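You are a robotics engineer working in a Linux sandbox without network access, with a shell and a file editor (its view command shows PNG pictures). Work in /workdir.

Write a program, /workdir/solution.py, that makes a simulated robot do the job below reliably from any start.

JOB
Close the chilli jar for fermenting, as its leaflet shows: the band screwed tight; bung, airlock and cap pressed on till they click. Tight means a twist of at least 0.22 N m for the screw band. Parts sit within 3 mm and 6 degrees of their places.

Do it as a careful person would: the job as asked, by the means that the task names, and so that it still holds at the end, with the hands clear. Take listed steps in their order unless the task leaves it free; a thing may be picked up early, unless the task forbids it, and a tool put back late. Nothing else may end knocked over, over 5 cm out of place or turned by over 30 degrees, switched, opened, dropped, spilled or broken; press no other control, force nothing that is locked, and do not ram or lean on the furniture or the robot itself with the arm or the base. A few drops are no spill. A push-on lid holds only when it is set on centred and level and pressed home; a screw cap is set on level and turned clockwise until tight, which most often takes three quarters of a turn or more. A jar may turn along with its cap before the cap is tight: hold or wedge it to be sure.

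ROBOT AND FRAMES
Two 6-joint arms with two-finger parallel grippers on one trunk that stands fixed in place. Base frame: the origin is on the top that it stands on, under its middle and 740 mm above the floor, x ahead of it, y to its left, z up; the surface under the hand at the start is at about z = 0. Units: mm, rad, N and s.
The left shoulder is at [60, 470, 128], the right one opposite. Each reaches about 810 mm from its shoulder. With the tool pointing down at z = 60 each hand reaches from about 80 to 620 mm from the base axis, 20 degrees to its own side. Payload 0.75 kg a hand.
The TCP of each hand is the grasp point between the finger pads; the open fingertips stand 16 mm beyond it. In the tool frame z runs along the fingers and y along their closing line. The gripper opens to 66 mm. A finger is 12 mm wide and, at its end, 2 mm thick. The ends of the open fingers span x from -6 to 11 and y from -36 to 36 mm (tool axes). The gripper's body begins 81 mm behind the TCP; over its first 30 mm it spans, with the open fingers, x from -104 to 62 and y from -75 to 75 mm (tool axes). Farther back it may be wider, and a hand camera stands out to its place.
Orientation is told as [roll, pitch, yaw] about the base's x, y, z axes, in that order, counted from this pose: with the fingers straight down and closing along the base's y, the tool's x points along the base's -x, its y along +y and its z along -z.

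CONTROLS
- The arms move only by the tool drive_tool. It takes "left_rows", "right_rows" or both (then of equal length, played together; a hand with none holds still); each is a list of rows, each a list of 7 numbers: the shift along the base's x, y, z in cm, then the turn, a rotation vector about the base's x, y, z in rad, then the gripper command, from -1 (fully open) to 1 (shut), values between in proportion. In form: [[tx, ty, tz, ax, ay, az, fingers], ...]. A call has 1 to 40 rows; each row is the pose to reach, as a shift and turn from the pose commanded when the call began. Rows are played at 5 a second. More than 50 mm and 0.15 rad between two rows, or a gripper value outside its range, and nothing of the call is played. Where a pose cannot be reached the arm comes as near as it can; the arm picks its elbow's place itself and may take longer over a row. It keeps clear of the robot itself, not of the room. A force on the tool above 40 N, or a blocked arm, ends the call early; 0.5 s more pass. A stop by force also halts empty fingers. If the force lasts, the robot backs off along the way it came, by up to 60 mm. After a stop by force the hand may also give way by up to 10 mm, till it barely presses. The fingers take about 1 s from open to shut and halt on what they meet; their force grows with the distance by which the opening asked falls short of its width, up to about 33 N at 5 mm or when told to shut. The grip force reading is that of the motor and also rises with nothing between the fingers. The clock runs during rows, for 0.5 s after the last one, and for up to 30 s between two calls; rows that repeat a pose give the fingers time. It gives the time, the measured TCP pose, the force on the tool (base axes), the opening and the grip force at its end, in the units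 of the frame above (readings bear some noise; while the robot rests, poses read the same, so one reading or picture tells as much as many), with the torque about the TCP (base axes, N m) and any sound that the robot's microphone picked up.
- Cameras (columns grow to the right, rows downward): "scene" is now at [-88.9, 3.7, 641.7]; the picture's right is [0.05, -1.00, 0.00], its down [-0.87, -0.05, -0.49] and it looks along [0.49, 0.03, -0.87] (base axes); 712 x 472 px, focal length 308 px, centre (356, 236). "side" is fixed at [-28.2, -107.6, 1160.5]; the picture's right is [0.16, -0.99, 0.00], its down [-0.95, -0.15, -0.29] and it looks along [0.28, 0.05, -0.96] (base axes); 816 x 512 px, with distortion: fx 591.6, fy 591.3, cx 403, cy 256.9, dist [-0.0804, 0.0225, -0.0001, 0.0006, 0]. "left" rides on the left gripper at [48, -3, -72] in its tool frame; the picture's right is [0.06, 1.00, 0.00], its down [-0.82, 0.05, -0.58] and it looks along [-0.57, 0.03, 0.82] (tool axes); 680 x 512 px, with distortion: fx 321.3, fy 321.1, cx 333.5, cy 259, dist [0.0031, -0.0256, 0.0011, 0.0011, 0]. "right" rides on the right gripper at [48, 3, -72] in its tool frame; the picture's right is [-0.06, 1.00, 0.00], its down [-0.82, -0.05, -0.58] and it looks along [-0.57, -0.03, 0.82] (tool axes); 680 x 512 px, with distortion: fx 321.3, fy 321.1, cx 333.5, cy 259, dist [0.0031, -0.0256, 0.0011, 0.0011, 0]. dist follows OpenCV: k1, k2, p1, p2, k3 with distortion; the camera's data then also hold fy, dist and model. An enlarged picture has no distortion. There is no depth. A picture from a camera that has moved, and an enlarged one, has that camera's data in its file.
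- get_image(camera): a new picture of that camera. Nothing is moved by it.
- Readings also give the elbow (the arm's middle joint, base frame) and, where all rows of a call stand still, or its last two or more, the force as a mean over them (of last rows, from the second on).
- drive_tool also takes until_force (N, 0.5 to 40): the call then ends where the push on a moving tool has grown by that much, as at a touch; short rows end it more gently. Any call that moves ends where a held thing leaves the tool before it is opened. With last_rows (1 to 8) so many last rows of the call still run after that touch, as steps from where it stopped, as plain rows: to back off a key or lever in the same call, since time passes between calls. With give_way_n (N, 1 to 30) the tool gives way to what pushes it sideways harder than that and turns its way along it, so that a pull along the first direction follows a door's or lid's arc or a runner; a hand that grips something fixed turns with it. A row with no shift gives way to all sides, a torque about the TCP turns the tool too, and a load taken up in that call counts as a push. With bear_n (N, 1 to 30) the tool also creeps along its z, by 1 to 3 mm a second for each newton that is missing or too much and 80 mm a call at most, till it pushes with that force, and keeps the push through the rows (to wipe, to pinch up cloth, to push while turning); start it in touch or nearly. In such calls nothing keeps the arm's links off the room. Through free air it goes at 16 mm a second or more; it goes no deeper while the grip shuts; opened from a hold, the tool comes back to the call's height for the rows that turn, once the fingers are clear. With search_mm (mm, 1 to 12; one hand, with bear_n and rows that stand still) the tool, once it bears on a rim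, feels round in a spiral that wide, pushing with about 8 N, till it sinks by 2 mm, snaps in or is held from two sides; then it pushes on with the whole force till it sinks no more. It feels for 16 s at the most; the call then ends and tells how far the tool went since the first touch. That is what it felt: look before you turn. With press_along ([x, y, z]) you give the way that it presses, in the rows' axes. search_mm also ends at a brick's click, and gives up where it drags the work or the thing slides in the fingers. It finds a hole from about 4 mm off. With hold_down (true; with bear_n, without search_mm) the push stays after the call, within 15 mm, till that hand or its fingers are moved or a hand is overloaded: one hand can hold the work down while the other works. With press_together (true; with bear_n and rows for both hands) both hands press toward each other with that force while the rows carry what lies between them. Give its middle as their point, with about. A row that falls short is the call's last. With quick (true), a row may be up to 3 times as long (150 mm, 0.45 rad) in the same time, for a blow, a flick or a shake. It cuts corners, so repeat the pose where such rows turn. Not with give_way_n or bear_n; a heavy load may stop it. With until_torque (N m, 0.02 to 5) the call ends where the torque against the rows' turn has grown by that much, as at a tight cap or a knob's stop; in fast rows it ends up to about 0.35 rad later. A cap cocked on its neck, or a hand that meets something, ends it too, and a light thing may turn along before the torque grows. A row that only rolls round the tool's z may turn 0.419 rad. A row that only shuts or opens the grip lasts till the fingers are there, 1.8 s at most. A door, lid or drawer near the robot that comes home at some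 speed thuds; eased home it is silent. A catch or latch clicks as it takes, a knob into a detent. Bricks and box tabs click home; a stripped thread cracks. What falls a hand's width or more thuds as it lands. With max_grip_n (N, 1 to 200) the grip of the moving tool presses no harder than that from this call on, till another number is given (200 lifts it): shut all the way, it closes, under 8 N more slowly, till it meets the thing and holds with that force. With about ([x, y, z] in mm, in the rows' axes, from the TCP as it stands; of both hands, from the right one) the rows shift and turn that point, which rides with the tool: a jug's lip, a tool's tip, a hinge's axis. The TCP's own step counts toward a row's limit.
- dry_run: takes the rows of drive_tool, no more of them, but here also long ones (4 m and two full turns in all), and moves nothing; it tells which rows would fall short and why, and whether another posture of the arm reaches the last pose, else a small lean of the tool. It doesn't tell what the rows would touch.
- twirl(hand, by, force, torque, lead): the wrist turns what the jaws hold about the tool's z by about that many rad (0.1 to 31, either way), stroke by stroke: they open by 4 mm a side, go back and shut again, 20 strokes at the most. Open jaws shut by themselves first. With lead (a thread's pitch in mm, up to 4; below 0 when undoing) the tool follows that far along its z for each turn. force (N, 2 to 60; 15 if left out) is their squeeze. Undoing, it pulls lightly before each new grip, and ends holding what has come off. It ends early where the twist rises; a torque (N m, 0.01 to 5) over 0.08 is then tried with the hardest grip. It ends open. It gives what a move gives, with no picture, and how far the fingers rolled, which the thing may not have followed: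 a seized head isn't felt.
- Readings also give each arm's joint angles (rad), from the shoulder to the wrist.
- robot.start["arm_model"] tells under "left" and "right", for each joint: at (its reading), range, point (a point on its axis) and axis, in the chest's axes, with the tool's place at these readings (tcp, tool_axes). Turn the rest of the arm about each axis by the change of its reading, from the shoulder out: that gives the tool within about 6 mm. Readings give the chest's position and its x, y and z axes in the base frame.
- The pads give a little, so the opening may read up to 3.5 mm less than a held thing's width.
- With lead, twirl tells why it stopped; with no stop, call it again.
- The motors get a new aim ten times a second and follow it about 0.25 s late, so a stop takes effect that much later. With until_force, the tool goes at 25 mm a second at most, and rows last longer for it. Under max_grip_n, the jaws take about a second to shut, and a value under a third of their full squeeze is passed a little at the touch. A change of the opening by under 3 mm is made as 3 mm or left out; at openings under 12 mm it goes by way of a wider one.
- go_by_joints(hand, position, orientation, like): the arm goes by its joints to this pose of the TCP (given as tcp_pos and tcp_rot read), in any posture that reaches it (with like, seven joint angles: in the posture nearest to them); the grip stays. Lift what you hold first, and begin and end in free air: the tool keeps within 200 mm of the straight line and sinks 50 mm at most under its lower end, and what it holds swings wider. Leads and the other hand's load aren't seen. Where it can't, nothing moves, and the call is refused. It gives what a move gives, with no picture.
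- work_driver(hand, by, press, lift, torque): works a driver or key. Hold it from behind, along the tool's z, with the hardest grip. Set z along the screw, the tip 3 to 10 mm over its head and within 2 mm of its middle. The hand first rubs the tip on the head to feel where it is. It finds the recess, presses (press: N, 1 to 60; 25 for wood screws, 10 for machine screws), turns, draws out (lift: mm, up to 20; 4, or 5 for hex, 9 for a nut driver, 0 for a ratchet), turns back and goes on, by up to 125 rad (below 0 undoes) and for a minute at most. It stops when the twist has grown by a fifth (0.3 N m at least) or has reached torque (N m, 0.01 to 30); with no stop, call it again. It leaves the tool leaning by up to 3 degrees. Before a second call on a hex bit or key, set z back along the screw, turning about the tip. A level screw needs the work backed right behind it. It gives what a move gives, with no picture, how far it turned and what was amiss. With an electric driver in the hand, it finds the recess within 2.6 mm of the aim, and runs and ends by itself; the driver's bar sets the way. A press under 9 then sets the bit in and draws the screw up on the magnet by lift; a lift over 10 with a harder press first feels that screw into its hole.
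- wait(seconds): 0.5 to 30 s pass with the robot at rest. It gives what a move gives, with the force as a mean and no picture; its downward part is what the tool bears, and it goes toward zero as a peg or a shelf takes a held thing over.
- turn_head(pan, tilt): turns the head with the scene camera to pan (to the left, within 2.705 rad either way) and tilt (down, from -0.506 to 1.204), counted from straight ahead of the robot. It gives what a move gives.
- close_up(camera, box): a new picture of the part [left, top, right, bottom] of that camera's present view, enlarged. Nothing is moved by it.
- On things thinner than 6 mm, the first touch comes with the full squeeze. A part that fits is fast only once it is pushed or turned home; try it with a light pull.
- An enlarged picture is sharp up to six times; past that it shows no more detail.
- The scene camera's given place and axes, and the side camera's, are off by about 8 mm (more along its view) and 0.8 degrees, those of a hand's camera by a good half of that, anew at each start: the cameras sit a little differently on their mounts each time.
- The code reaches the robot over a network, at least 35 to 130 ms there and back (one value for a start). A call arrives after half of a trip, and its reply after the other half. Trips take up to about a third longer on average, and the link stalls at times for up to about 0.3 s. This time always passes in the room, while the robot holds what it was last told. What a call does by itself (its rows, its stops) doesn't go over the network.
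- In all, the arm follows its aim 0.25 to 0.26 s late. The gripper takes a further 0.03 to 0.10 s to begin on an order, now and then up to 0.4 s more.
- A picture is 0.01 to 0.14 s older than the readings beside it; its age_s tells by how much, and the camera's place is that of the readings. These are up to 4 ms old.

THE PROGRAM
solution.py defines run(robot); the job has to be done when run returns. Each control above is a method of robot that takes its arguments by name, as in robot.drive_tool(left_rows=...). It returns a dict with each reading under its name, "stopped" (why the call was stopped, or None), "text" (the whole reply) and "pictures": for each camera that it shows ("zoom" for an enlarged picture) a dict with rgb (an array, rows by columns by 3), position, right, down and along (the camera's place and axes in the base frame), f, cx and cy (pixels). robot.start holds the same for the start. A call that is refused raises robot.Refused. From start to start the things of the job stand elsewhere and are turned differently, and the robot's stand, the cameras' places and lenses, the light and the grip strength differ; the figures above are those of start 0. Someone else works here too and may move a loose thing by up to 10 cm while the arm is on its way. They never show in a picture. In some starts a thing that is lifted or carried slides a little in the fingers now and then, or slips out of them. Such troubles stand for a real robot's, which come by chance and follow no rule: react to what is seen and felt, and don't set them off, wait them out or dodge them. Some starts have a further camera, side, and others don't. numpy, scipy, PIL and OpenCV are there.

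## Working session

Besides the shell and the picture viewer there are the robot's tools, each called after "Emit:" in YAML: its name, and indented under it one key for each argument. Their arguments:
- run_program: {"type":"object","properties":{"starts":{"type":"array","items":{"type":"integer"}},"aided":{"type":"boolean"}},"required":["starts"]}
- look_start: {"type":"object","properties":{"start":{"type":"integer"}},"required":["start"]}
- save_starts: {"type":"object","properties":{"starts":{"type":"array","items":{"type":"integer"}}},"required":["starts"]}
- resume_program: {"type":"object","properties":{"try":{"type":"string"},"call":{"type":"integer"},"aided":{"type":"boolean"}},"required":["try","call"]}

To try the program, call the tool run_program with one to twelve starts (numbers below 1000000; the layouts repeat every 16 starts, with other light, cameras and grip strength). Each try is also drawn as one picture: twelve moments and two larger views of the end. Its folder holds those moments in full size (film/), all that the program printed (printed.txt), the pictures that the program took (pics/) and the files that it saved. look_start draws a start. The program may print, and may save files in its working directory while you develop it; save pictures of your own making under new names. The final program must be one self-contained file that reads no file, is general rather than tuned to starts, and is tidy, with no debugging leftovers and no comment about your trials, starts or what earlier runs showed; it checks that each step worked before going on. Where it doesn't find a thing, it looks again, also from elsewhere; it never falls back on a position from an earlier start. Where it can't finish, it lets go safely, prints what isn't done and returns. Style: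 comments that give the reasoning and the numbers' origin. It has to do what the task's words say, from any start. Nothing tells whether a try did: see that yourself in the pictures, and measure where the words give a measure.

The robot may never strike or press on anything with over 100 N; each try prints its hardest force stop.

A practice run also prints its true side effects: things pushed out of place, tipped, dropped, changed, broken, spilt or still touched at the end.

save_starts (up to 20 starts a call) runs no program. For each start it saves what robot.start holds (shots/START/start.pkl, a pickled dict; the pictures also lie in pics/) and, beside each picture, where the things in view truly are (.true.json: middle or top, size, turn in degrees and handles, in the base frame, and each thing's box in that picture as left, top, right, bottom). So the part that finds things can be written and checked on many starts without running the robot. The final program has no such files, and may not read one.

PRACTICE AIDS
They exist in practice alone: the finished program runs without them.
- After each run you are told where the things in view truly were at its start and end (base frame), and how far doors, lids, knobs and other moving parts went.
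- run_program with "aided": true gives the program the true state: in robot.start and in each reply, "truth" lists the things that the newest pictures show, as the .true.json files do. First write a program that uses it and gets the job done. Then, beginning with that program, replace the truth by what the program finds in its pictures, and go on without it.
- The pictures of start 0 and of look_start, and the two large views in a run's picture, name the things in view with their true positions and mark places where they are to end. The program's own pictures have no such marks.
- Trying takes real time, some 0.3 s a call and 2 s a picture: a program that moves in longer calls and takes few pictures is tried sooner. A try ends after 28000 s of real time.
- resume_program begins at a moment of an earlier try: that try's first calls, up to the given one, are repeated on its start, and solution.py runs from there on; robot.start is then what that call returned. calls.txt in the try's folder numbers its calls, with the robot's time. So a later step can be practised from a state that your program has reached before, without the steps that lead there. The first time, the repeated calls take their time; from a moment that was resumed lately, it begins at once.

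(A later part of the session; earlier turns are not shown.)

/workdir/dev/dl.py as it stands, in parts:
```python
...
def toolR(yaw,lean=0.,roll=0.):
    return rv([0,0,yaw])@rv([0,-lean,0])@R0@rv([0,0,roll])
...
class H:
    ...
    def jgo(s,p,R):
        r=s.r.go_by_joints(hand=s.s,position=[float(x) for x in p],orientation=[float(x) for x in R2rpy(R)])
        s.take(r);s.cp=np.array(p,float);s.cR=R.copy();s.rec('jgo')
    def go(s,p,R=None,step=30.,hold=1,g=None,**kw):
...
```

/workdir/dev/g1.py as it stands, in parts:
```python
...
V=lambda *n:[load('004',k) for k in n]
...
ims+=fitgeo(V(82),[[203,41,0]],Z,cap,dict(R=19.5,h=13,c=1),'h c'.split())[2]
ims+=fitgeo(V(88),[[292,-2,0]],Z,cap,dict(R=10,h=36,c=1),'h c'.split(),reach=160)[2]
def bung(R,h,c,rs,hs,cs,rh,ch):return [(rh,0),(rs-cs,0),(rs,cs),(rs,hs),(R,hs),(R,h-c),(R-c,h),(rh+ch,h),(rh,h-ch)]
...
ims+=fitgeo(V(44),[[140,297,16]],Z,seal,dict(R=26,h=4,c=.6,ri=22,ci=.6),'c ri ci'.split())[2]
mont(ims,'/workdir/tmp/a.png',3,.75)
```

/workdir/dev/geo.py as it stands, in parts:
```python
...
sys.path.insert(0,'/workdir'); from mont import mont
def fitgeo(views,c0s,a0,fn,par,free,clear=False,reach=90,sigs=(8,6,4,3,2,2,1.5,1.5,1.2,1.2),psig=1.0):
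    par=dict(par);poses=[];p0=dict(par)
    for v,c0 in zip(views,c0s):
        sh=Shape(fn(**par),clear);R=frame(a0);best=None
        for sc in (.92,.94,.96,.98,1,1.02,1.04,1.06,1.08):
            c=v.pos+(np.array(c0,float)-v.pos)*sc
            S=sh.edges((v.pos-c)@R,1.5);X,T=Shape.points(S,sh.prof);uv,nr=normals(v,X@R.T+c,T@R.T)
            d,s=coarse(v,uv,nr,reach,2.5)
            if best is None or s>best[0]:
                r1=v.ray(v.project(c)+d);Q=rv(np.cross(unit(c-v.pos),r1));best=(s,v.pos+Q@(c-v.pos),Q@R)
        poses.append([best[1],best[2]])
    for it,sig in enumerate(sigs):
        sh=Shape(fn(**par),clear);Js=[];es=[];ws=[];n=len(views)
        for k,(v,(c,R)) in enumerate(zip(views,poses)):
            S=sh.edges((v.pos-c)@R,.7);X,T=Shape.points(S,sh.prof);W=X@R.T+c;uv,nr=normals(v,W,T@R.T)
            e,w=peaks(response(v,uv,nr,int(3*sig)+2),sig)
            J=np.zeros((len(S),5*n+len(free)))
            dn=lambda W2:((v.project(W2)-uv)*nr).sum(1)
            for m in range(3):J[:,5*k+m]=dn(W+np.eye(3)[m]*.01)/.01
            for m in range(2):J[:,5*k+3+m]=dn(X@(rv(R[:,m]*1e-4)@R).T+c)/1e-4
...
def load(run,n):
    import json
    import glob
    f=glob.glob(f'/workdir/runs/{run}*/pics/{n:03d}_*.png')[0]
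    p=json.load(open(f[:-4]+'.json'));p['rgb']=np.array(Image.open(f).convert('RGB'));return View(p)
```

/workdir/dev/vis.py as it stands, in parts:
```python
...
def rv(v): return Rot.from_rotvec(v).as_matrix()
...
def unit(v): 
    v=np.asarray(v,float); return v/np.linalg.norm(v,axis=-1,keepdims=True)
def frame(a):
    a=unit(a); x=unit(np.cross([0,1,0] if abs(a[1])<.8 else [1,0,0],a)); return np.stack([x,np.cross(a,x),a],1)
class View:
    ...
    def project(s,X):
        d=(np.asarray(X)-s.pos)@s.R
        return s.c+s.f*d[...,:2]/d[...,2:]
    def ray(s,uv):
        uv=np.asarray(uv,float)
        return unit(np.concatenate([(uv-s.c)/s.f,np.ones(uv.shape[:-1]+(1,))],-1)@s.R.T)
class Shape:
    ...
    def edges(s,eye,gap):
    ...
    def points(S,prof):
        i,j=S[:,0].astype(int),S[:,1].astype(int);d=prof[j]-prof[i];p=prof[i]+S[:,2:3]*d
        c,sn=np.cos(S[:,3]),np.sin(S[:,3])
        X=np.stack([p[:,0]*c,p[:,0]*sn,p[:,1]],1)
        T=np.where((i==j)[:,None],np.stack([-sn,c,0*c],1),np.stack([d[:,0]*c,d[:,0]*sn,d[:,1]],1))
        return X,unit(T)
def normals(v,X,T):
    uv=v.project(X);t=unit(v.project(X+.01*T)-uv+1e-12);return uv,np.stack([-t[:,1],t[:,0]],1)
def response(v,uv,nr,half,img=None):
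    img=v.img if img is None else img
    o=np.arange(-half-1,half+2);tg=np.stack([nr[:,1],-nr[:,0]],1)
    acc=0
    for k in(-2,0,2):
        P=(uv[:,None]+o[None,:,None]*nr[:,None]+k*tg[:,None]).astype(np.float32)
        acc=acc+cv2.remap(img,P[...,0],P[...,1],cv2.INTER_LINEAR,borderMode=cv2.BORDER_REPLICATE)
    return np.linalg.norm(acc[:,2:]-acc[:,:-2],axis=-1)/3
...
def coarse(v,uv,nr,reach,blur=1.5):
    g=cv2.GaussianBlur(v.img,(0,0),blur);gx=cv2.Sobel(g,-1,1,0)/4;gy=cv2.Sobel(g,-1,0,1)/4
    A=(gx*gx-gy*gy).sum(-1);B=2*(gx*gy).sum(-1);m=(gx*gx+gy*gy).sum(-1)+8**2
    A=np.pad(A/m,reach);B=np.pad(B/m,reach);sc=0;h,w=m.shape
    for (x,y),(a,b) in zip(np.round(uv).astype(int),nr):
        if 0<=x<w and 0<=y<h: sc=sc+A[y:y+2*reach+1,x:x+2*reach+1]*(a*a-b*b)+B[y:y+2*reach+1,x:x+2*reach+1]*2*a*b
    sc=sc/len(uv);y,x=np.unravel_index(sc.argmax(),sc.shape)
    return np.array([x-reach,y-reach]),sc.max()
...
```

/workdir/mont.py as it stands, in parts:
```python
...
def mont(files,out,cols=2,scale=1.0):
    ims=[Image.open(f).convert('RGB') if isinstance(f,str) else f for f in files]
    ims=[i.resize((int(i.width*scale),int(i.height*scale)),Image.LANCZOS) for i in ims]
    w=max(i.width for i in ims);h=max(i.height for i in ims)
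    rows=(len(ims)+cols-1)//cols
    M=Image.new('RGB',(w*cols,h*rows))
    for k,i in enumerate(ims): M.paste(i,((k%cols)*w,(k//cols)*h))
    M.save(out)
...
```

View /workdir/tmp/a.png

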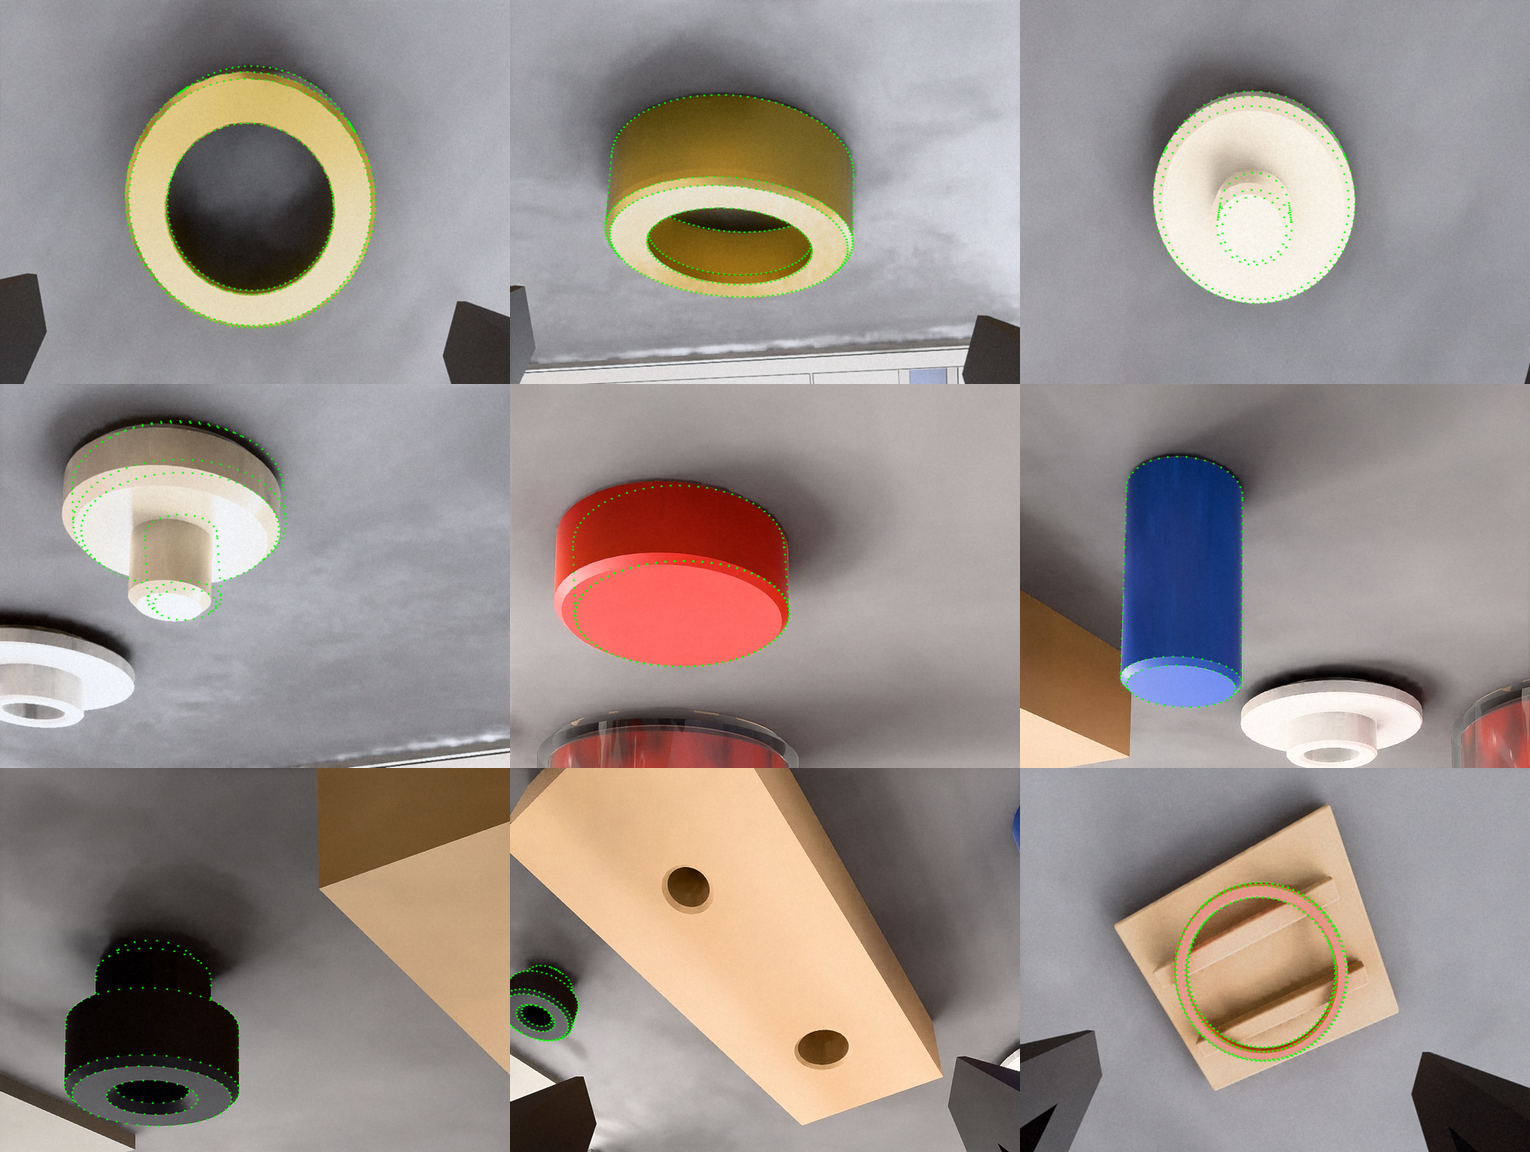

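```bash
cd /workdir/dev; cat >> vis.py <<'E'
def peak_table(m,floor=5):
    """nearest peak (offset,strength) for each integer offset"""
    half=m.shape[1]//2-1;o=np.arange(-half,half+1)
    a,b,c=m[:,:-2],m[:,1:-1],m[:,2:]
    pk=(b>a)&(b>=c)&(b>floor)
    sub=o+.5*(a-c)/np.minimum(a-2*b+c,-1e-6);st=np.where(pk,b/(b+15),0)
    idx=np.arange(len(o));lo=np.maximum.accumulate(np.where(pk,idx,-999),1);hi=np.minimum.accumulate(np.where(pk,idx,999)[:,::-1],1)[:,::-1]
    k=np.clip(np.where(idx-lo<=hi-idx,lo,hi),0,len(o)-1);r=np.arange(len(m))[:,None]
    return np.where(st[r,k]>0,sub[r,k],0),st[r,k]
RNG=np.random.default_rng(0)
def search(J,m,P,d0,spread,starts,sig0,sig1=1.0):
    off,st=peak_table(m);half=off.shape[1]//2;r=np.arange(len(J))
    C=np.linalg.inv(J.T@J/len(J)/spread**2*2+P)
    D=RNG.multivariate_normal(np.zeros(len(P)),C,starts);D[0]=0
    JJ=(J[:,:,None]*J[:,None,:]).reshape(len(J),-1)
    for sig in list(np.geomspace(sig0,sig1,8))+[sig1]:
        O=D@J.T;k=np.clip(np.round(O).astype(int)+half,0,2*half);e=off[r,k]
        w=st[r,k]*np.exp(-.5*np.minimum(((e-O)/sig)**2,50))
        score=w.sum(1)*.1-.5*np.einsum('ki,ij,kj->k',D-d0,P,D-d0)
        A=(w@JJ).reshape(-1,len(P),len(P))*.1/sig**2+P
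        Dn=np.linalg.solve(A,((w*e)@J*.1/sig**2+P@d0)[...,None])[...,0];Dp=D;D=Dn
    b=score.argmax();return D[b],w[b],A[b]
def fit(v,sh,c,a,psig=10,tsig=.07,reach=None,gap=None,mask=None):
    c0=np.array(c,float);R0=frame(a);c=c0.copy();R=R0.copy()
    px=v.f/((c-v.pos)@v.R[:,2]);gap=gap or sh.size/45
    def model(c,R):
        S=sh.edges((v.pos-c)@R,gap);X,T=Shape.points(S,sh.prof);W=X@R.T+c;uv,nr=normals(v,W,T@R.T)
        ok=(uv>3).all(1)&(uv<np.array(v.rgb.shape[1::-1])-4).all(1)
        if mask is not None: ok&=mask(W,uv)
        return X[ok],W[ok],uv[ok],nr[ok]
    if reach:
        best=None
        for sc in np.linspace(-2,2,9)*psig:
            c1=c0+unit(c0-v.pos)*sc;X,W,uv,nr=model(c1,R);d,s=coarse(v,uv,nr,int(reach*px),max(1.5,px*.5))
            if best is None or s>best[0]:
                Q=rv(np.cross(unit(c1-v.pos),v.ray(v.project(c1)+d)));best=(s,v.pos+Q@(c1-v.pos),Q@R)
        _,c,R=best
    P=np.diag([psig**-2]*3+[tsig**-2]*2)
    for spread,starts,sig0 in((2*px,150,.6*px),(.7*px,60,.3*px),(1,1,1.5)):
        X,W,uv,nr=model(c,R);dn=lambda W2:((v.project(W2)-uv)*nr).sum(1)
        J=np.stack([dn(W+e*.01)/.01 for e in np.eye(3)]+[dn(X@(rv(R[:,m]*1e-4)@R).T+c)/1e-4 for m in(0,1)],1)
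        d0=np.r_[c0-c,np.cross(R[:,2],R0[:,2])@R[:,:2]]
        d,w,A=search(J,response(v,uv,nr,int(3*spread)+5),P,d0,spread,starts,max(sig0,1.5))
        c=c+d[:3];R=rv(R[:,:2]@d[3:])@R
    return c,R,w.mean(),np.linalg.inv(A)
E
python3 - <<'E'
s=open('geo.py').read()
a=s.index("        sh=Shape(fn(**par),clear);R=frame(a0);best=None");b=s.index("    for it,sig in")
s=s[:a]+"        c,R,w,C=fit(v,Shape(fn(**par),clear),c0,a0,reach=reach);poses.append([c,R])\n"+s[b:]
s=s.replace("reach=90,sigs=(8,6,4,3,2,2,1.5,1.5,1.2,1.2)","reach=20,sigs=(4,4,4,3,3,2,2,1.5,1.5,1.2,1.2)")
open('geo.py','w').write(s)
s=open('g1.py').read().replace(',reach=160','').replace("mont(ims","""def ins(R,rs,hs,hd,rb,h,rh,c,ch):return [(rh,0),(rs-1,0),(rs,1),(rs,hs),(R,hs),(R,hd),(rb,hd),(rb,h-c),(rb-c,h),(rh+ch,h),(rh,h-ch)]
ims+=fitgeo(V(50,88),[[308,101,0]]*2,Z,ins,dict(R=26,rs=18.5,hs=5,hd=8,rb=12.5,h=17,rh=8,c=.6,ch=.8),'rs hs hd rb h rh c ch'.split())[2]
def air(R,ri,hs,h,c,rs,cs,hb):return [(0,0),(rs-cs,0),(rs,cs),(rs,hs),(R-c,hs),(R,hs+c),(R,h),(ri,h),(ri,hb),(0,hb)]
ax=np.array([np.cos(np.radians(-40)),np.sin(np.radians(-40)),0])*-1
ims+=fitgeo(V(70,76),[np.array([201,-90,16])-33*ax]*2,ax,air,dict(R=16,ri=13.5,hs=16,h=66,c=1,rs=4.7,cs=1.2,hb=20),'ri hs h c rs cs hb'.split(),clear=True)[2]
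mont(ims""").replace("3,.75)","4,.6)")
open('g1.py','w').write(s)
E
time python3 g1.py
```

```text
{'R': 30.0, 'h': 19.87, 'c': 1.19, 'ri': 20.12, 't': 2.88, 'rw': 27.86} rms 0.5 w 0.7
   c [385.7 360.   -2. ] axis deg [-1.7 -1. ]
   c [382.9 352.8   4.2] axis deg [-0.7  0.8]
{'R': 18.5, 'h1': 9.99, 'c': 2.02, 'cb': 1.93, 'rk': 7.02, 'h': 21.99, 'ck': 1.51} rms 0.26 w 0.65
   c [338.7 225.7  -0.8] axis deg [-1.8 -0.4]
   c [325.6 221.4  -2.7] axis deg [1.2 0.4]
{'R': 19.5, 'h': 12.74, 'c': 1.22} rms 0.22 w 0.78
   c [216.1  30.1   4.9] axis deg [ 1.7 -0.7]
{'R': 10.0, 'h': 35.67, 'c': 1.0} rms 0.33 w 0.75
   c [302.8 -14.3   4.6] axis deg [ 1.5 -1.2]
{'R': 11.5, 'h': 19.34, 'c': 1.01, 'rs': 7.72, 'hs': 9.59, 'cs': 2.27, 'rh': 4.8, 'ch': 1.2} rms 0.28 w 0.64
   c [457.2 -48.8   9.2] axis deg [ 1.1 -2.9]
   c [ 4.432e+02 -4.260e+01  1.000e-01] axis deg [ 3.  -2.2]
{'R': 26.0, 'h': 4.0, 'c': 0.49, 'ri': 22.56, 'ci': 0.26} rms 0.67 w 0.62
   c [138.4 291.1  16.8] axis deg [-1.7  0.5]
{'R': 26.0, 'rs': 19.47, 'hs': 3.87, 'hd': 7.2, 'rb': 12.92, 'h': 15.7, 'rh': 7.87, 'c': -0.06, 'ch': 0.03} rms 0.57 w 0.55
   c [311.2  95.3   1.8] axis deg [-2.   0.5]
   c [325.1  86.7   6. ] axis deg [ 1.5 -1.3]
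{'R': 16.0, 'ri': 13.13, 'hs': 16.01, 'h': 66.22, 'c': 1.06, 'rs': 4.45, 'cs': 1.47, 'hb': 20.09} rms 0.67 w 0.43
   c [ 217.1 -110.7   19.1] axis deg [-43.   37.7]
   c [ 233.8 -124.9   17.2] axis deg [-41.4  39.6]
real	0m11.699s
user	0m12.538s
sys	0m0.622s
```

View /workdir/tmp/a.png

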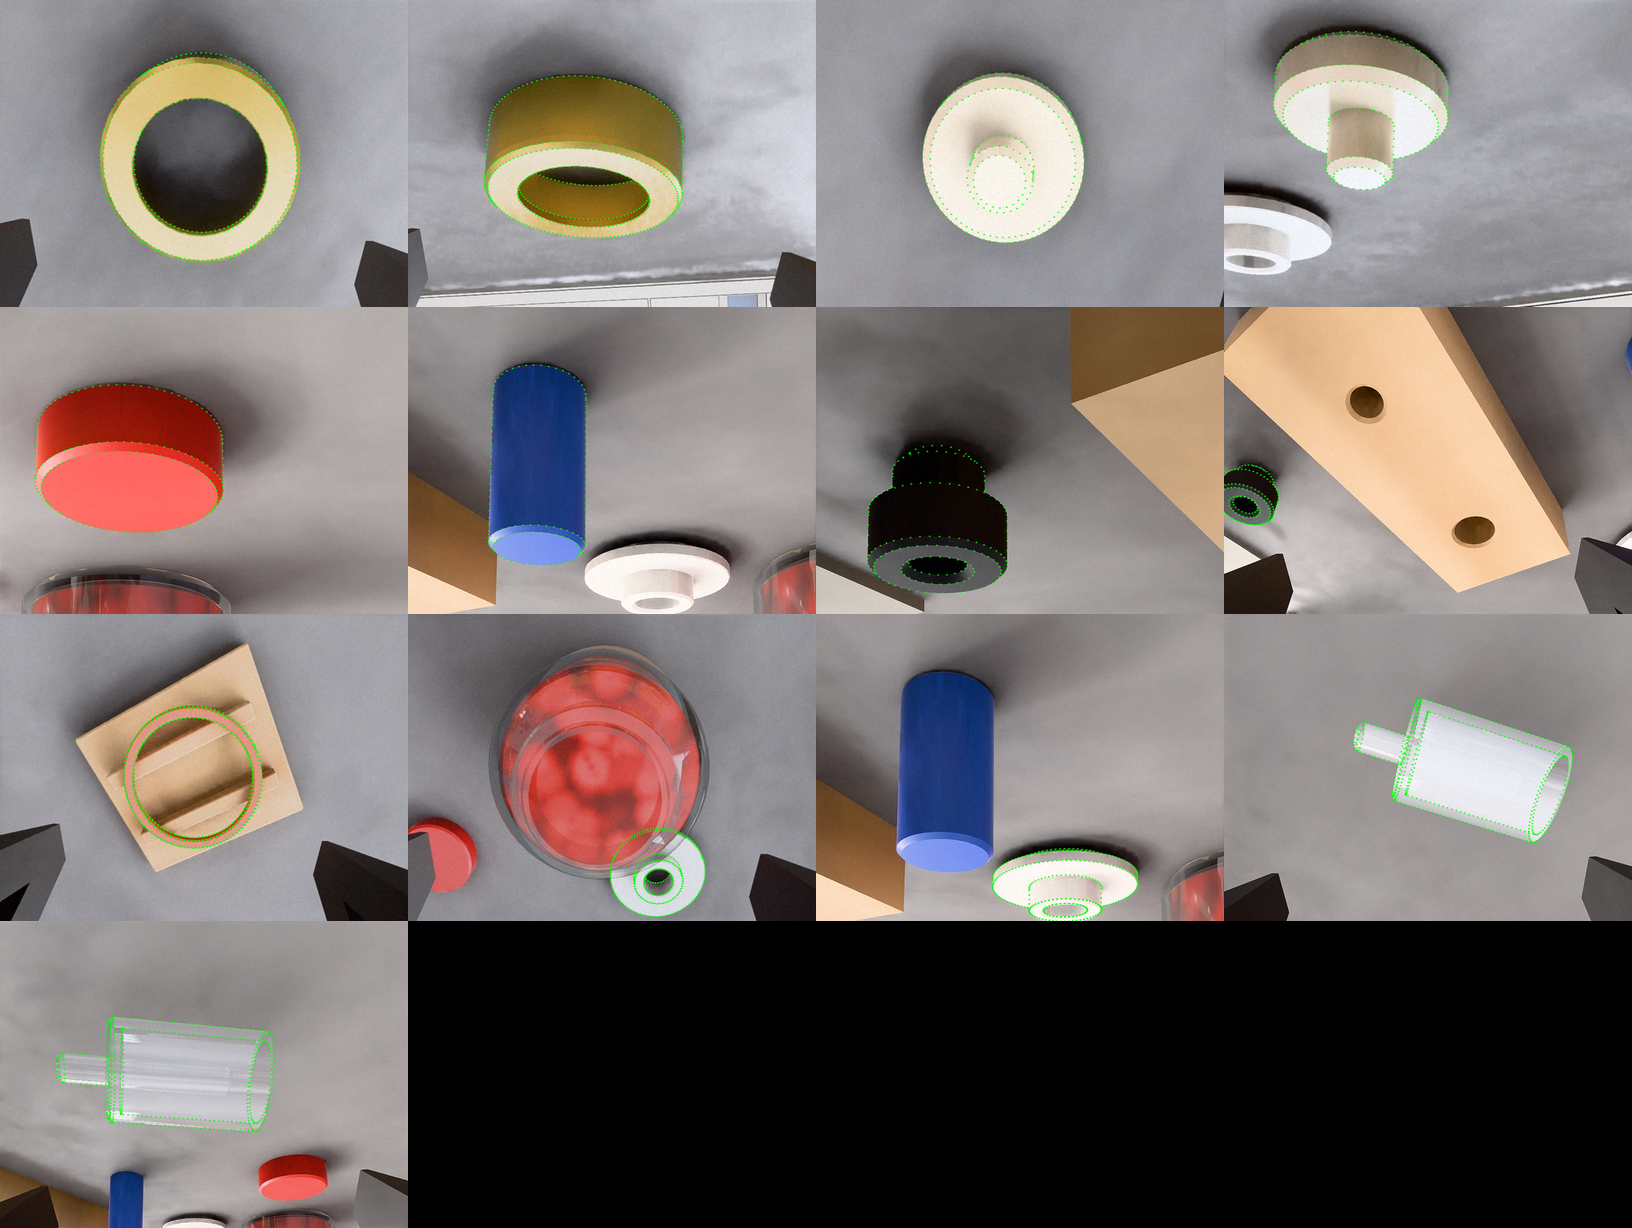

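```bash
cd /workdir; python3 - <<'E'
from PIL import Image, ImageEnhance
a=Image.open('runs/004_start0/pics/061_zoom.png').crop((0,40,520,330)).rotate(180).resize((1300,725),Image.LANCZOS)
b=Image.open('runs/004_start0/pics/055_zoom.png').crop((80,60,600,430)).rotate(180).resize((1300,925),Image.LANCZOS)
M=Image.new('RGB',(1300,1650));M.paste(a,(0,0));M.paste(ImageEnhance.Contrast(b).enhance(1.6),(0,725));M.save('tmp/a.png')
E
```

```text
(no output)
```

View /workdir/tmp/a.png

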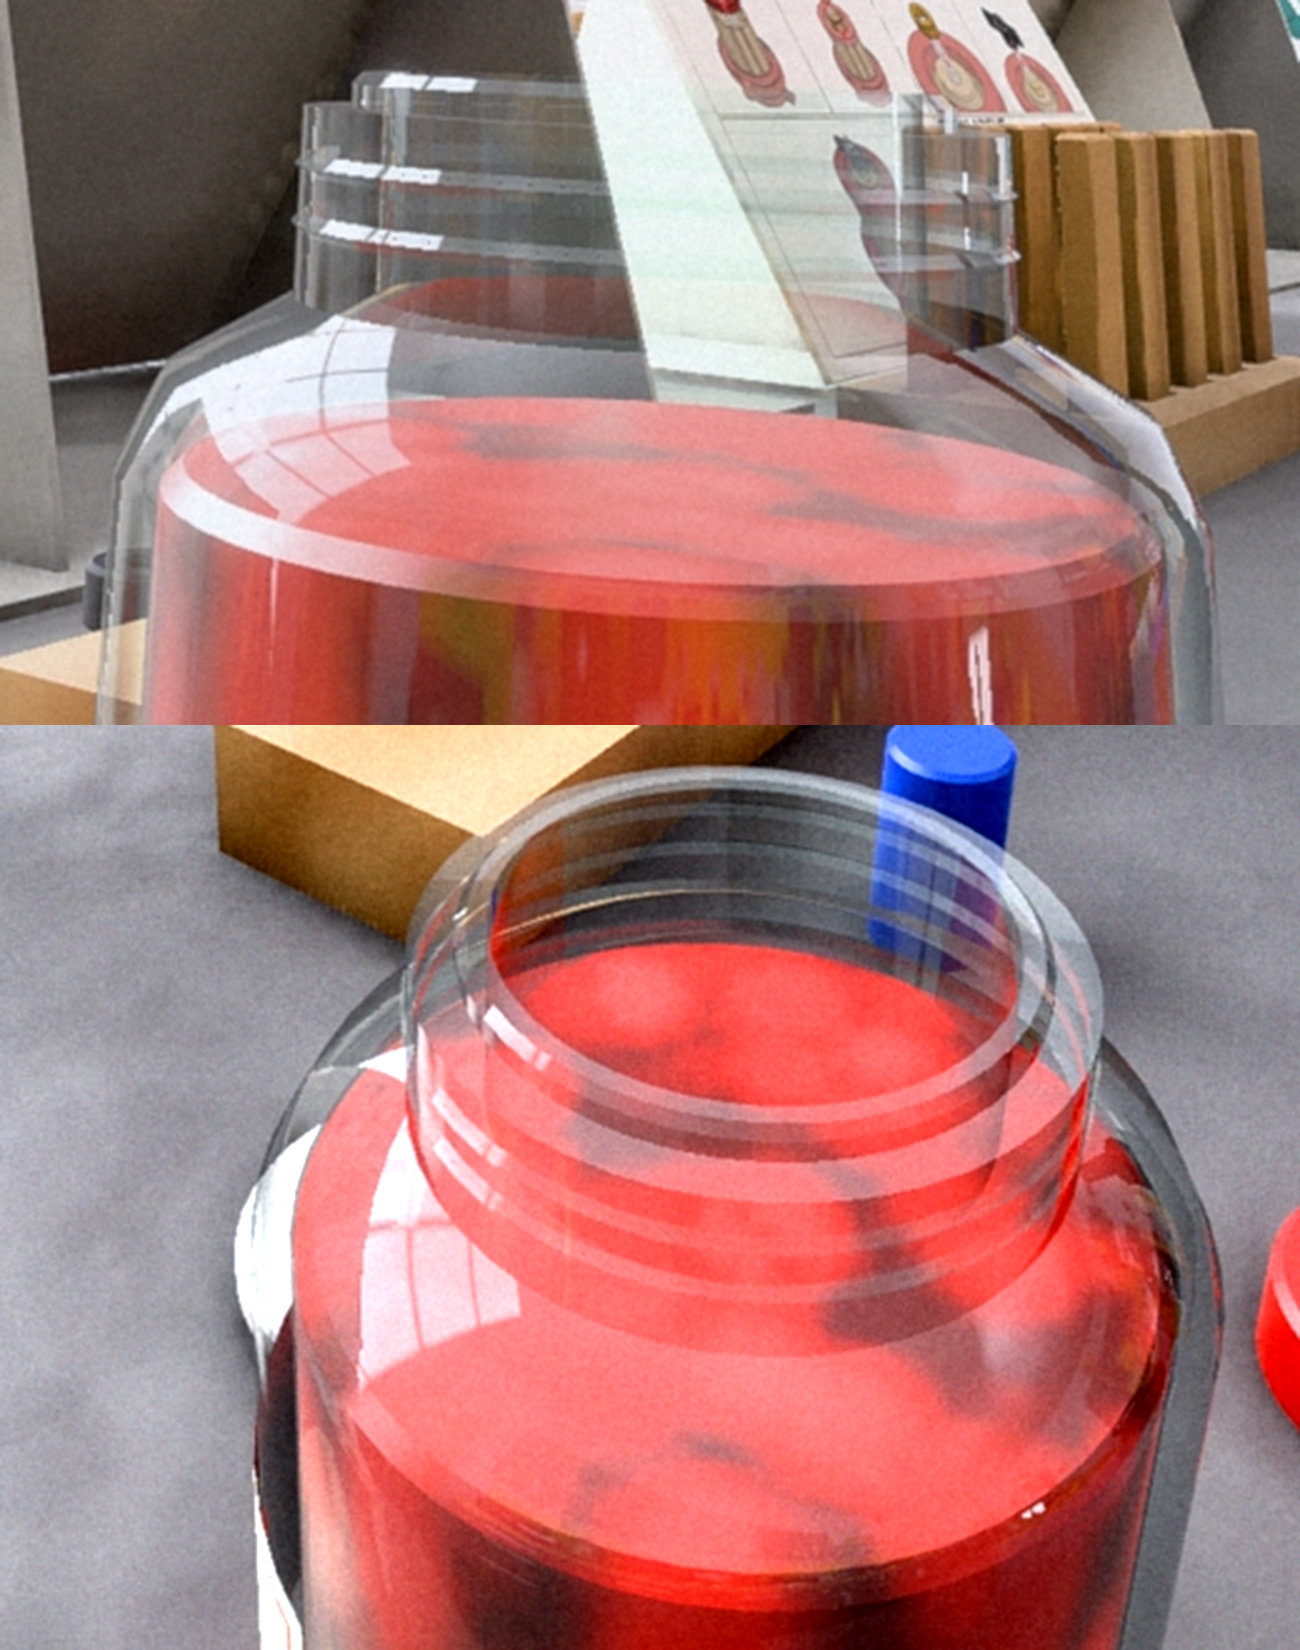

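```bash
cd /workdir/dev; cat > g2.py <<'E'
from geo import *
V=lambda *n:[load('004',k) for k in n]
Z=[0,0,1];ims=[]
def jar(R,z1,r2,z2,rn,z3,z4,rl,c,ri,zf,rf,cf):return [(0,3),(R,3),(R,z1),(r2,z2),(rn,z3),(rn,z4),(rl,z4),(rl,106.5-c),(rl-c,106.5),(ri,106.5),(ri,93),(0,93),(0,zf),(rf-cf,zf),(rf,zf-cf),(rf,6),(0,6)]
p=dict(R=38,z1=76,r2=35,z2=83,rn=26,z3=90,z4=104,rl=22.3,c=.7,ri=20,zf=76,rf=34.7,cf=1.7)
par,poses,ims=fitgeo(V(50,55,61),[[247,138,0]]*3,Z,jar,p,[k for k in p if k!='R'],clear=True,sigs=(5,5,4,4,3,3,3,2,2,1.5,1.5,1.2,1.2))
mont(ims,'/workdir/tmp/a.png',2,1.2)
E
python3 g2.py
```

```text
{'R': 38.0, 'z1': 76.43, 'r2': 34.98, 'z2': 83.09, 'rn': 25.74, 'z3': 90.69, 'z4': 103.94, 'rl': 22.26, 'c': 0.78, 'ri': 19.85, 'zf': 77.03, 'rf': 34.6, 'cf': 1.58} rms 0.86 w 0.33
   c [246.8 135.6   3. ] axis deg [-1.9  0.5]
   c [242.4 135.    3.3] axis deg [-0.4 -0.1]
   c [234.6 130.8  -2.8] axis deg [ 0.8 -0.3]
```

View /workdir/tmp/a.png

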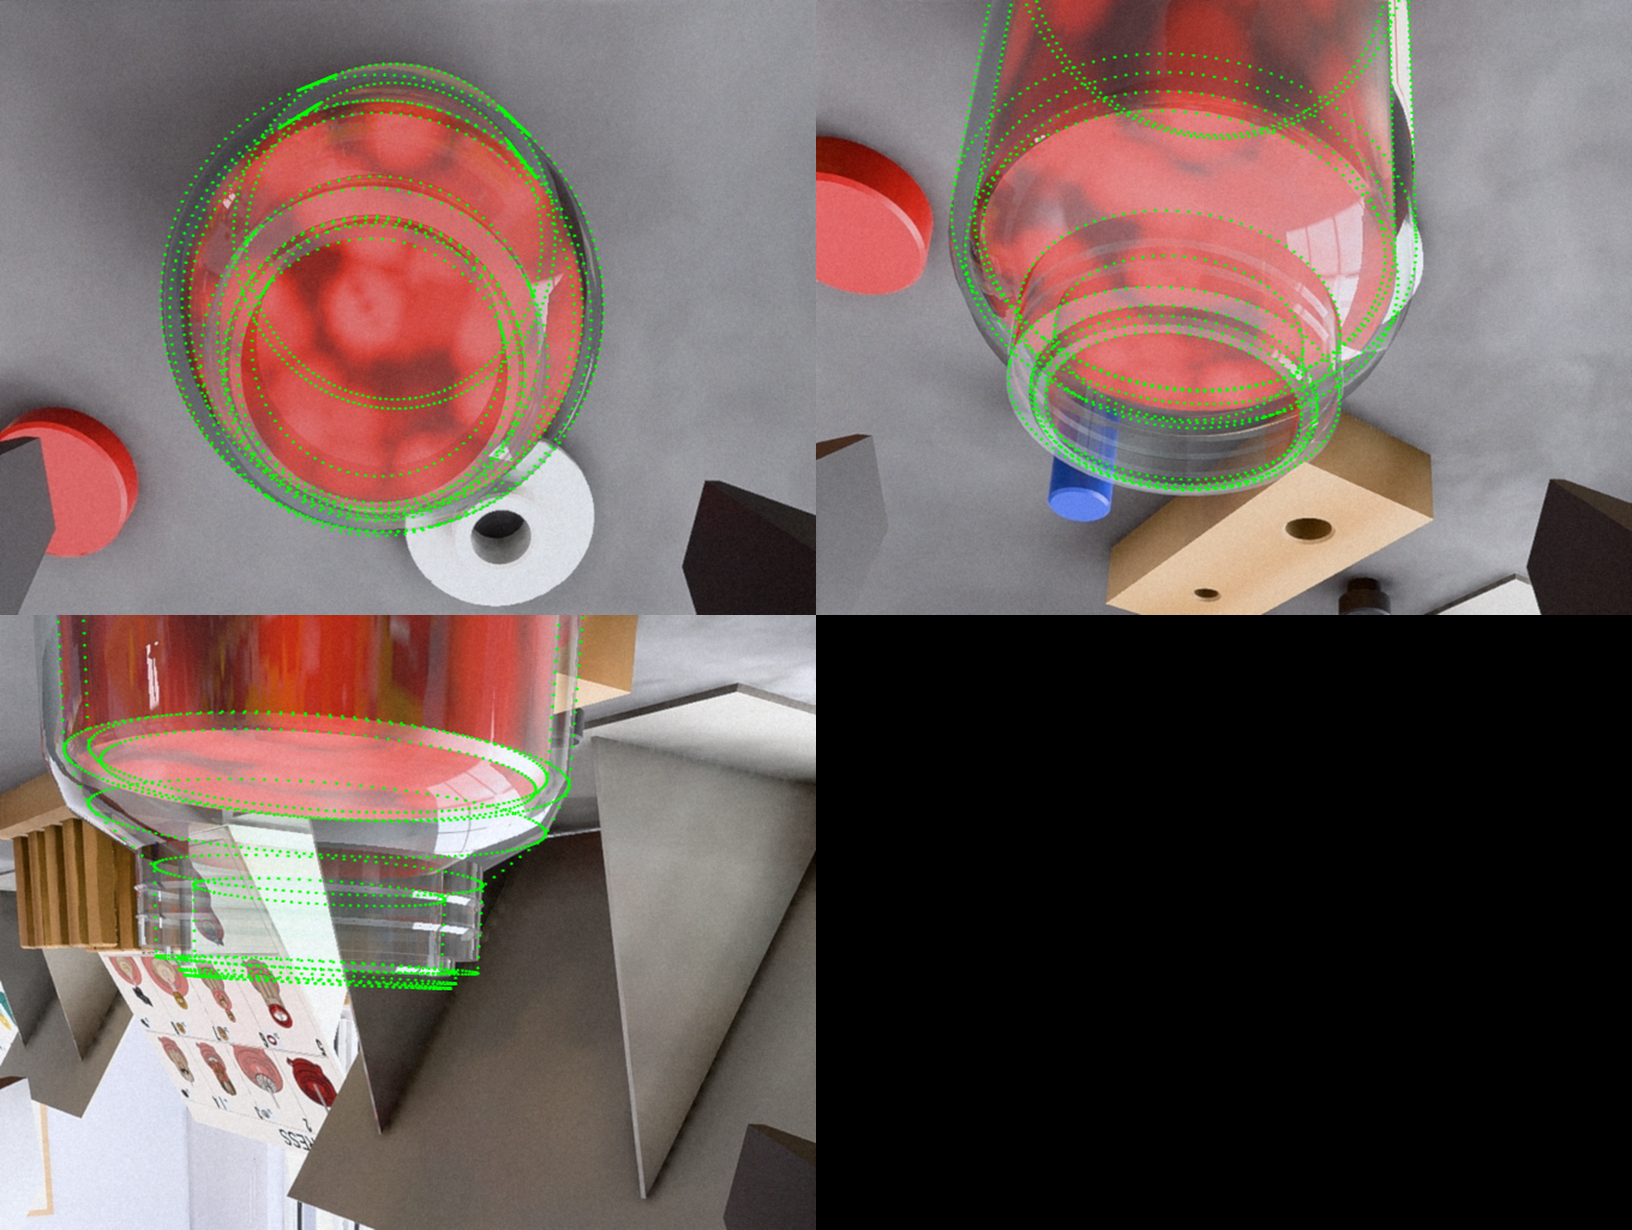

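```bash
cd /workdir; cat > solution.py <<'E'
import sys; sys.path.insert(0,'/workdir/dev')
from dl import *
def run(robot):
    log=[]
    L=H(robot,'left',log)
    def pic(tag):
        r=robot.get_image(camera='left');p=r['pictures']['left']
        log.append(dict(kind='pic',tag=tag,side='left',pic=p,q=L.q,p=L.p,R=L.R,F=L.F,T=L.T,w=L.w,cp=L.cp.copy(),cR=L.cR.copy(),truth=r['truth']))
    P=np.array([390.,290,100]);Y=0
    L.jgo(P+[0,0,60],toolR(Y));L.go(P)
    for k in range(3):
        for s in (1,-1):
            L.go(P+s*20*np.eye(3)[k]);L.go(P);pic(f't{k}{s:+d}')
    for k in range(3):
        for s in (1,-1):
            L.go(P,rv(s*.14*np.eye(3)[k])@toolR(Y));L.go(P,toolR(Y));pic(f'r{k}{s:+d}')
    X=np.array([365,295,0.])
    def view(R,tag,X=X,dist=185):
        d=np.array([-np.sin(.15),0,np.cos(.15)])
        L.go(X-R@(np.array([48,0,-72])+d*dist),R,hold=2);pic(tag)
    for lean in(-.3,-.15,0,.15,.3,.6,.9,.3,0):view(toolR(0,lean),f'lean{lean}')
    for sl in(-.6,-.3,-.1,.1,.3,.6):view(rv([sl,0,0])@toolR(0),f'side{sl}',dist=210)
    for yaw in(1.5,-1.5,-2.8):view(toolR(yaw),f'yaw{yaw}',dist=260)
    view(toolR(-1),'far',np.array([250,20,0.]),300);view(toolR(0),'far2',np.array([250,20,0.]),300);view(toolR(-1),'near',np.array([230,280,0.]),330)
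    Q=np.array([420.,290,60]);L.go([420,290,200],toolR(0));L.go(Q,g=0);L.go([420,290,30]);pic('c30')
    for z in(20,15,10,5,0):L.go([420,290,z]);pic(f'c{z}')
    for d in([8,0],[-8,0],[0,8],[0,-8]):L.go([420+d[0],290+d[1],0]);pic(f'cs{d}')
    L.go([420,290,100]);rng=np.random.default_rng(1)
    for c in([300,250,180],[250,30,200]):
        L.go(c);d=np.zeros(3)
        for i in range(30):
            d=d*.8+rng.normal(size=3)*rng.choice([1,3,6]);L.go(c+d,hold=int(rng.choice([0,0,3])))
    pickle.dump(log,open('log.pkl','wb'))
E
```

```text
(no output)
```

Emit:
run_program:
  starts: [0,16]
  aided: true

```text
start 0: the program ran to its end; ended at 149 s after 165 calls; force stops 1, the hardest at 42 N; side effects: none; picture: runs/005_start0/film.png
truly, at the start (base frame, mm): chilli jar middle [244.0, 145.0, 53.0], turned 110.0 degrees; stoneware weight middle [338.0, 231.0, 11.0], turned -140.0 degrees; rubber seal middle [140.0, 297.0, 18.0], turned 55.0 degrees; lid insert middle [382.0, 151.0, 9.0], turned -54.0 degrees; airlock float middle [292.0, -2.0, 18.0], turned -159.0 degrees; screw band middle [383.0, 362.0, 10.0], turned -52.0 degrees; rubber bung middle [447.0, -39.0, 9.0], turned 165.0 degrees; airlock middle [201.0, -90.0, 16.0], turned -40.0 degrees; airlock cap middle [203.0, 41.0, 7.0], turned -119.0 degrees; oak stave middle [377.0, -425.0, 49.0], turned 180.0 degrees; fermenting jar leaflet middle [614.0, 255.0, 133.0], turned -89.0 degrees; oak stave middle [377.0, -387.0, 49.0], turned 180.0 degrees; oak stave middle [423.0, -425.0, 49.0], turned 180.0 degrees; oak stave middle [377.0, -349.0, 49.0], turned 180.0 degrees; oak stave middle [423.0, -387.0, 49.0], turned 180.0 degrees; top hoop middle [255.0, -470.0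, 7.0], turned 90.0 degrees
truly, at the end (base frame, mm): chilli jar middle [244.0, 145.0, 53.0], turned 110.0 degrees; stoneware weight middle [338.0, 231.0, 11.0], turned -140.0 degrees; rubber seal middle [140.0, 297.0, 18.0], turned 55.0 degrees; lid insert middle [382.0, 151.0, 9.0], turned -54.0 degrees; airlock float middle [292.0, -2.0, 18.0], turned -159.0 degrees; screw band middle [383.0, 362.0, 10.0], turned -52.0 degrees; rubber bung middle [447.0, -39.0, 9.0], turned 165.0 degrees; airlock middle [201.0, -90.0, 16.0], turned -40.0 degrees; airlock cap middle [203.0, 41.0, 7.0], turned -119.0 degrees; airlock holder middle [370.0, -15.0, 13.0], turned -90.0 degrees; oak stave middle [377.0, -425.0, 49.0], turned 180.0 degrees; oak stave middle [377.0, -387.0, 49.0], turned 180.0 degrees; oak stave middle [423.0, -425.0, 49.0], turned 180.0 degrees; oak stave middle [377.0, -349.0, 49.0], turned 180.0 degrees; oak stave middle [423.0, -387.0, 49.0], turned 180.0 degrees; top hoop middle [255.0, -470.0, 7.0], turned 90.0 degrees
STOP stopped in row 2 (left hand): the force on the tool passed its limit at 42 N (the readings are from after the stop); the commanded pose is now the measured one

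start 16: the program ran to its end; ended at 149 s after 165 calls; force stops 1, the hardest at 41 N; side effects: none; picture: runs/005_start16/film.png
truly, at the start (base frame, mm): chilli jar middle [244.0, 145.0, 53.0], turned 110.0 degrees; stoneware weight middle [338.0, 231.0, 11.0], turned -140.0 degrees; rubber seal middle [140.0, 297.0, 18.0], turned 55.0 degrees; lid insert middle [382.0, 151.0, 9.0], turned -54.0 degrees; airlock float middle [292.0, -2.0, 18.0], turned -159.0 degrees; screw band middle [383.0, 362.0, 10.0], turned -52.0 degrees; rubber bung middle [447.0, -39.0, 9.0], turned 165.0 degrees; airlock middle [201.0, -90.0, 16.0], turned -40.0 degrees; airlock cap middle [203.0, 41.0, 7.0], turned -119.0 degrees; oak stave middle [377.0, -425.0, 49.0], turned 180.0 degrees; oak stave middle [377.0, -387.0, 49.0], turned 180.0 degrees; oak stave middle [423.0, -425.0, 49.0], turned 180.0 degrees; oak stave middle [377.0, -349.0, 49.0], turned 180.0 degrees; oak stave middle [423.0, -387.0, 49.0], turned 180.0 degrees; top hoop middle [255.0, -470.0, 7.0], turned 90.0 degrees; oak stave middle [423.0, -349.0, 49.0], turned 180.0 degrees
truly, at the end (base frame, mm): chilli jar middle [244.0, 145.0, 53.0], turned 110.0 degrees; stoneware weight middle [338.0, 231.0, 11.0], turned -140.0 degrees; rubber seal middle [140.0, 297.0, 18.0], turned 55.0 degrees; lid insert middle [382.0, 151.0, 9.0], turned -54.0 degrees; airlock float middle [292.0, -2.0, 18.0], turned -159.0 degrees; screw band middle [383.0, 362.0, 10.0], turned -52.0 degrees; rubber bung middle [447.0, -39.0, 9.0], turned 165.0 degrees; airlock middle [201.0, -90.0, 16.0], turned -40.0 degrees; airlock cap middle [203.0, 41.0, 7.0], turned -119.0 degrees; airlock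 holder middle [370.0, -15.0, 13.0], turned -90.0 degrees; oak stave middle [377.0, -425.0, 49.0], turned 180.0 degrees; oak stave middle [377.0, -387.0, 49.0], turned 180.0 degrees; oak stave middle [423.0, -425.0, 49.0], turned 180.0 degrees; oak stave middle [377.0, -349.0, 49.0], turned 180.0 degrees; oak stave middle [423.0, -387.0, 49.0], turned 180.0 degrees; top hoop middle [255.0, -470.0, 7.0], turned 90.0 degrees
STOP stopped in row 2 (left hand): the force on the tool passed its limit at 41 N (the readings are from after the stop); the commanded pose is now the measured one
```

```bash
cd /workdir; ls -la --time-style=full-iso runs/005*/ runs/006*/ | grep -e log.pkl -e solution -e film.png
```

```text
-rw-r--r-- 1 agent agent  1660636 1970-01-01 00:00:00.000000000 +0000 film.png
-rw-r--r-- 1 agent agent 45110608 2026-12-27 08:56:36.846941618 +0000 log.pkl
-rw-r--r-- 1 agent agent     1763 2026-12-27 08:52:24.282445142 +0000 solution.py
-rw-r--r-- 1 agent agent  1635464 1970-01-01 00:00:00.000000000 +0000 film.png
-rw-r--r-- 1 agent agent 45110608 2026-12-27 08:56:33.678941484 +0000 log.pkl
-rw-r--r-- 1 agent agent     1763 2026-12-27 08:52:22.752705107 +0000 solution.pyls: cannot access 'runs/006*/': No such file or directory
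```

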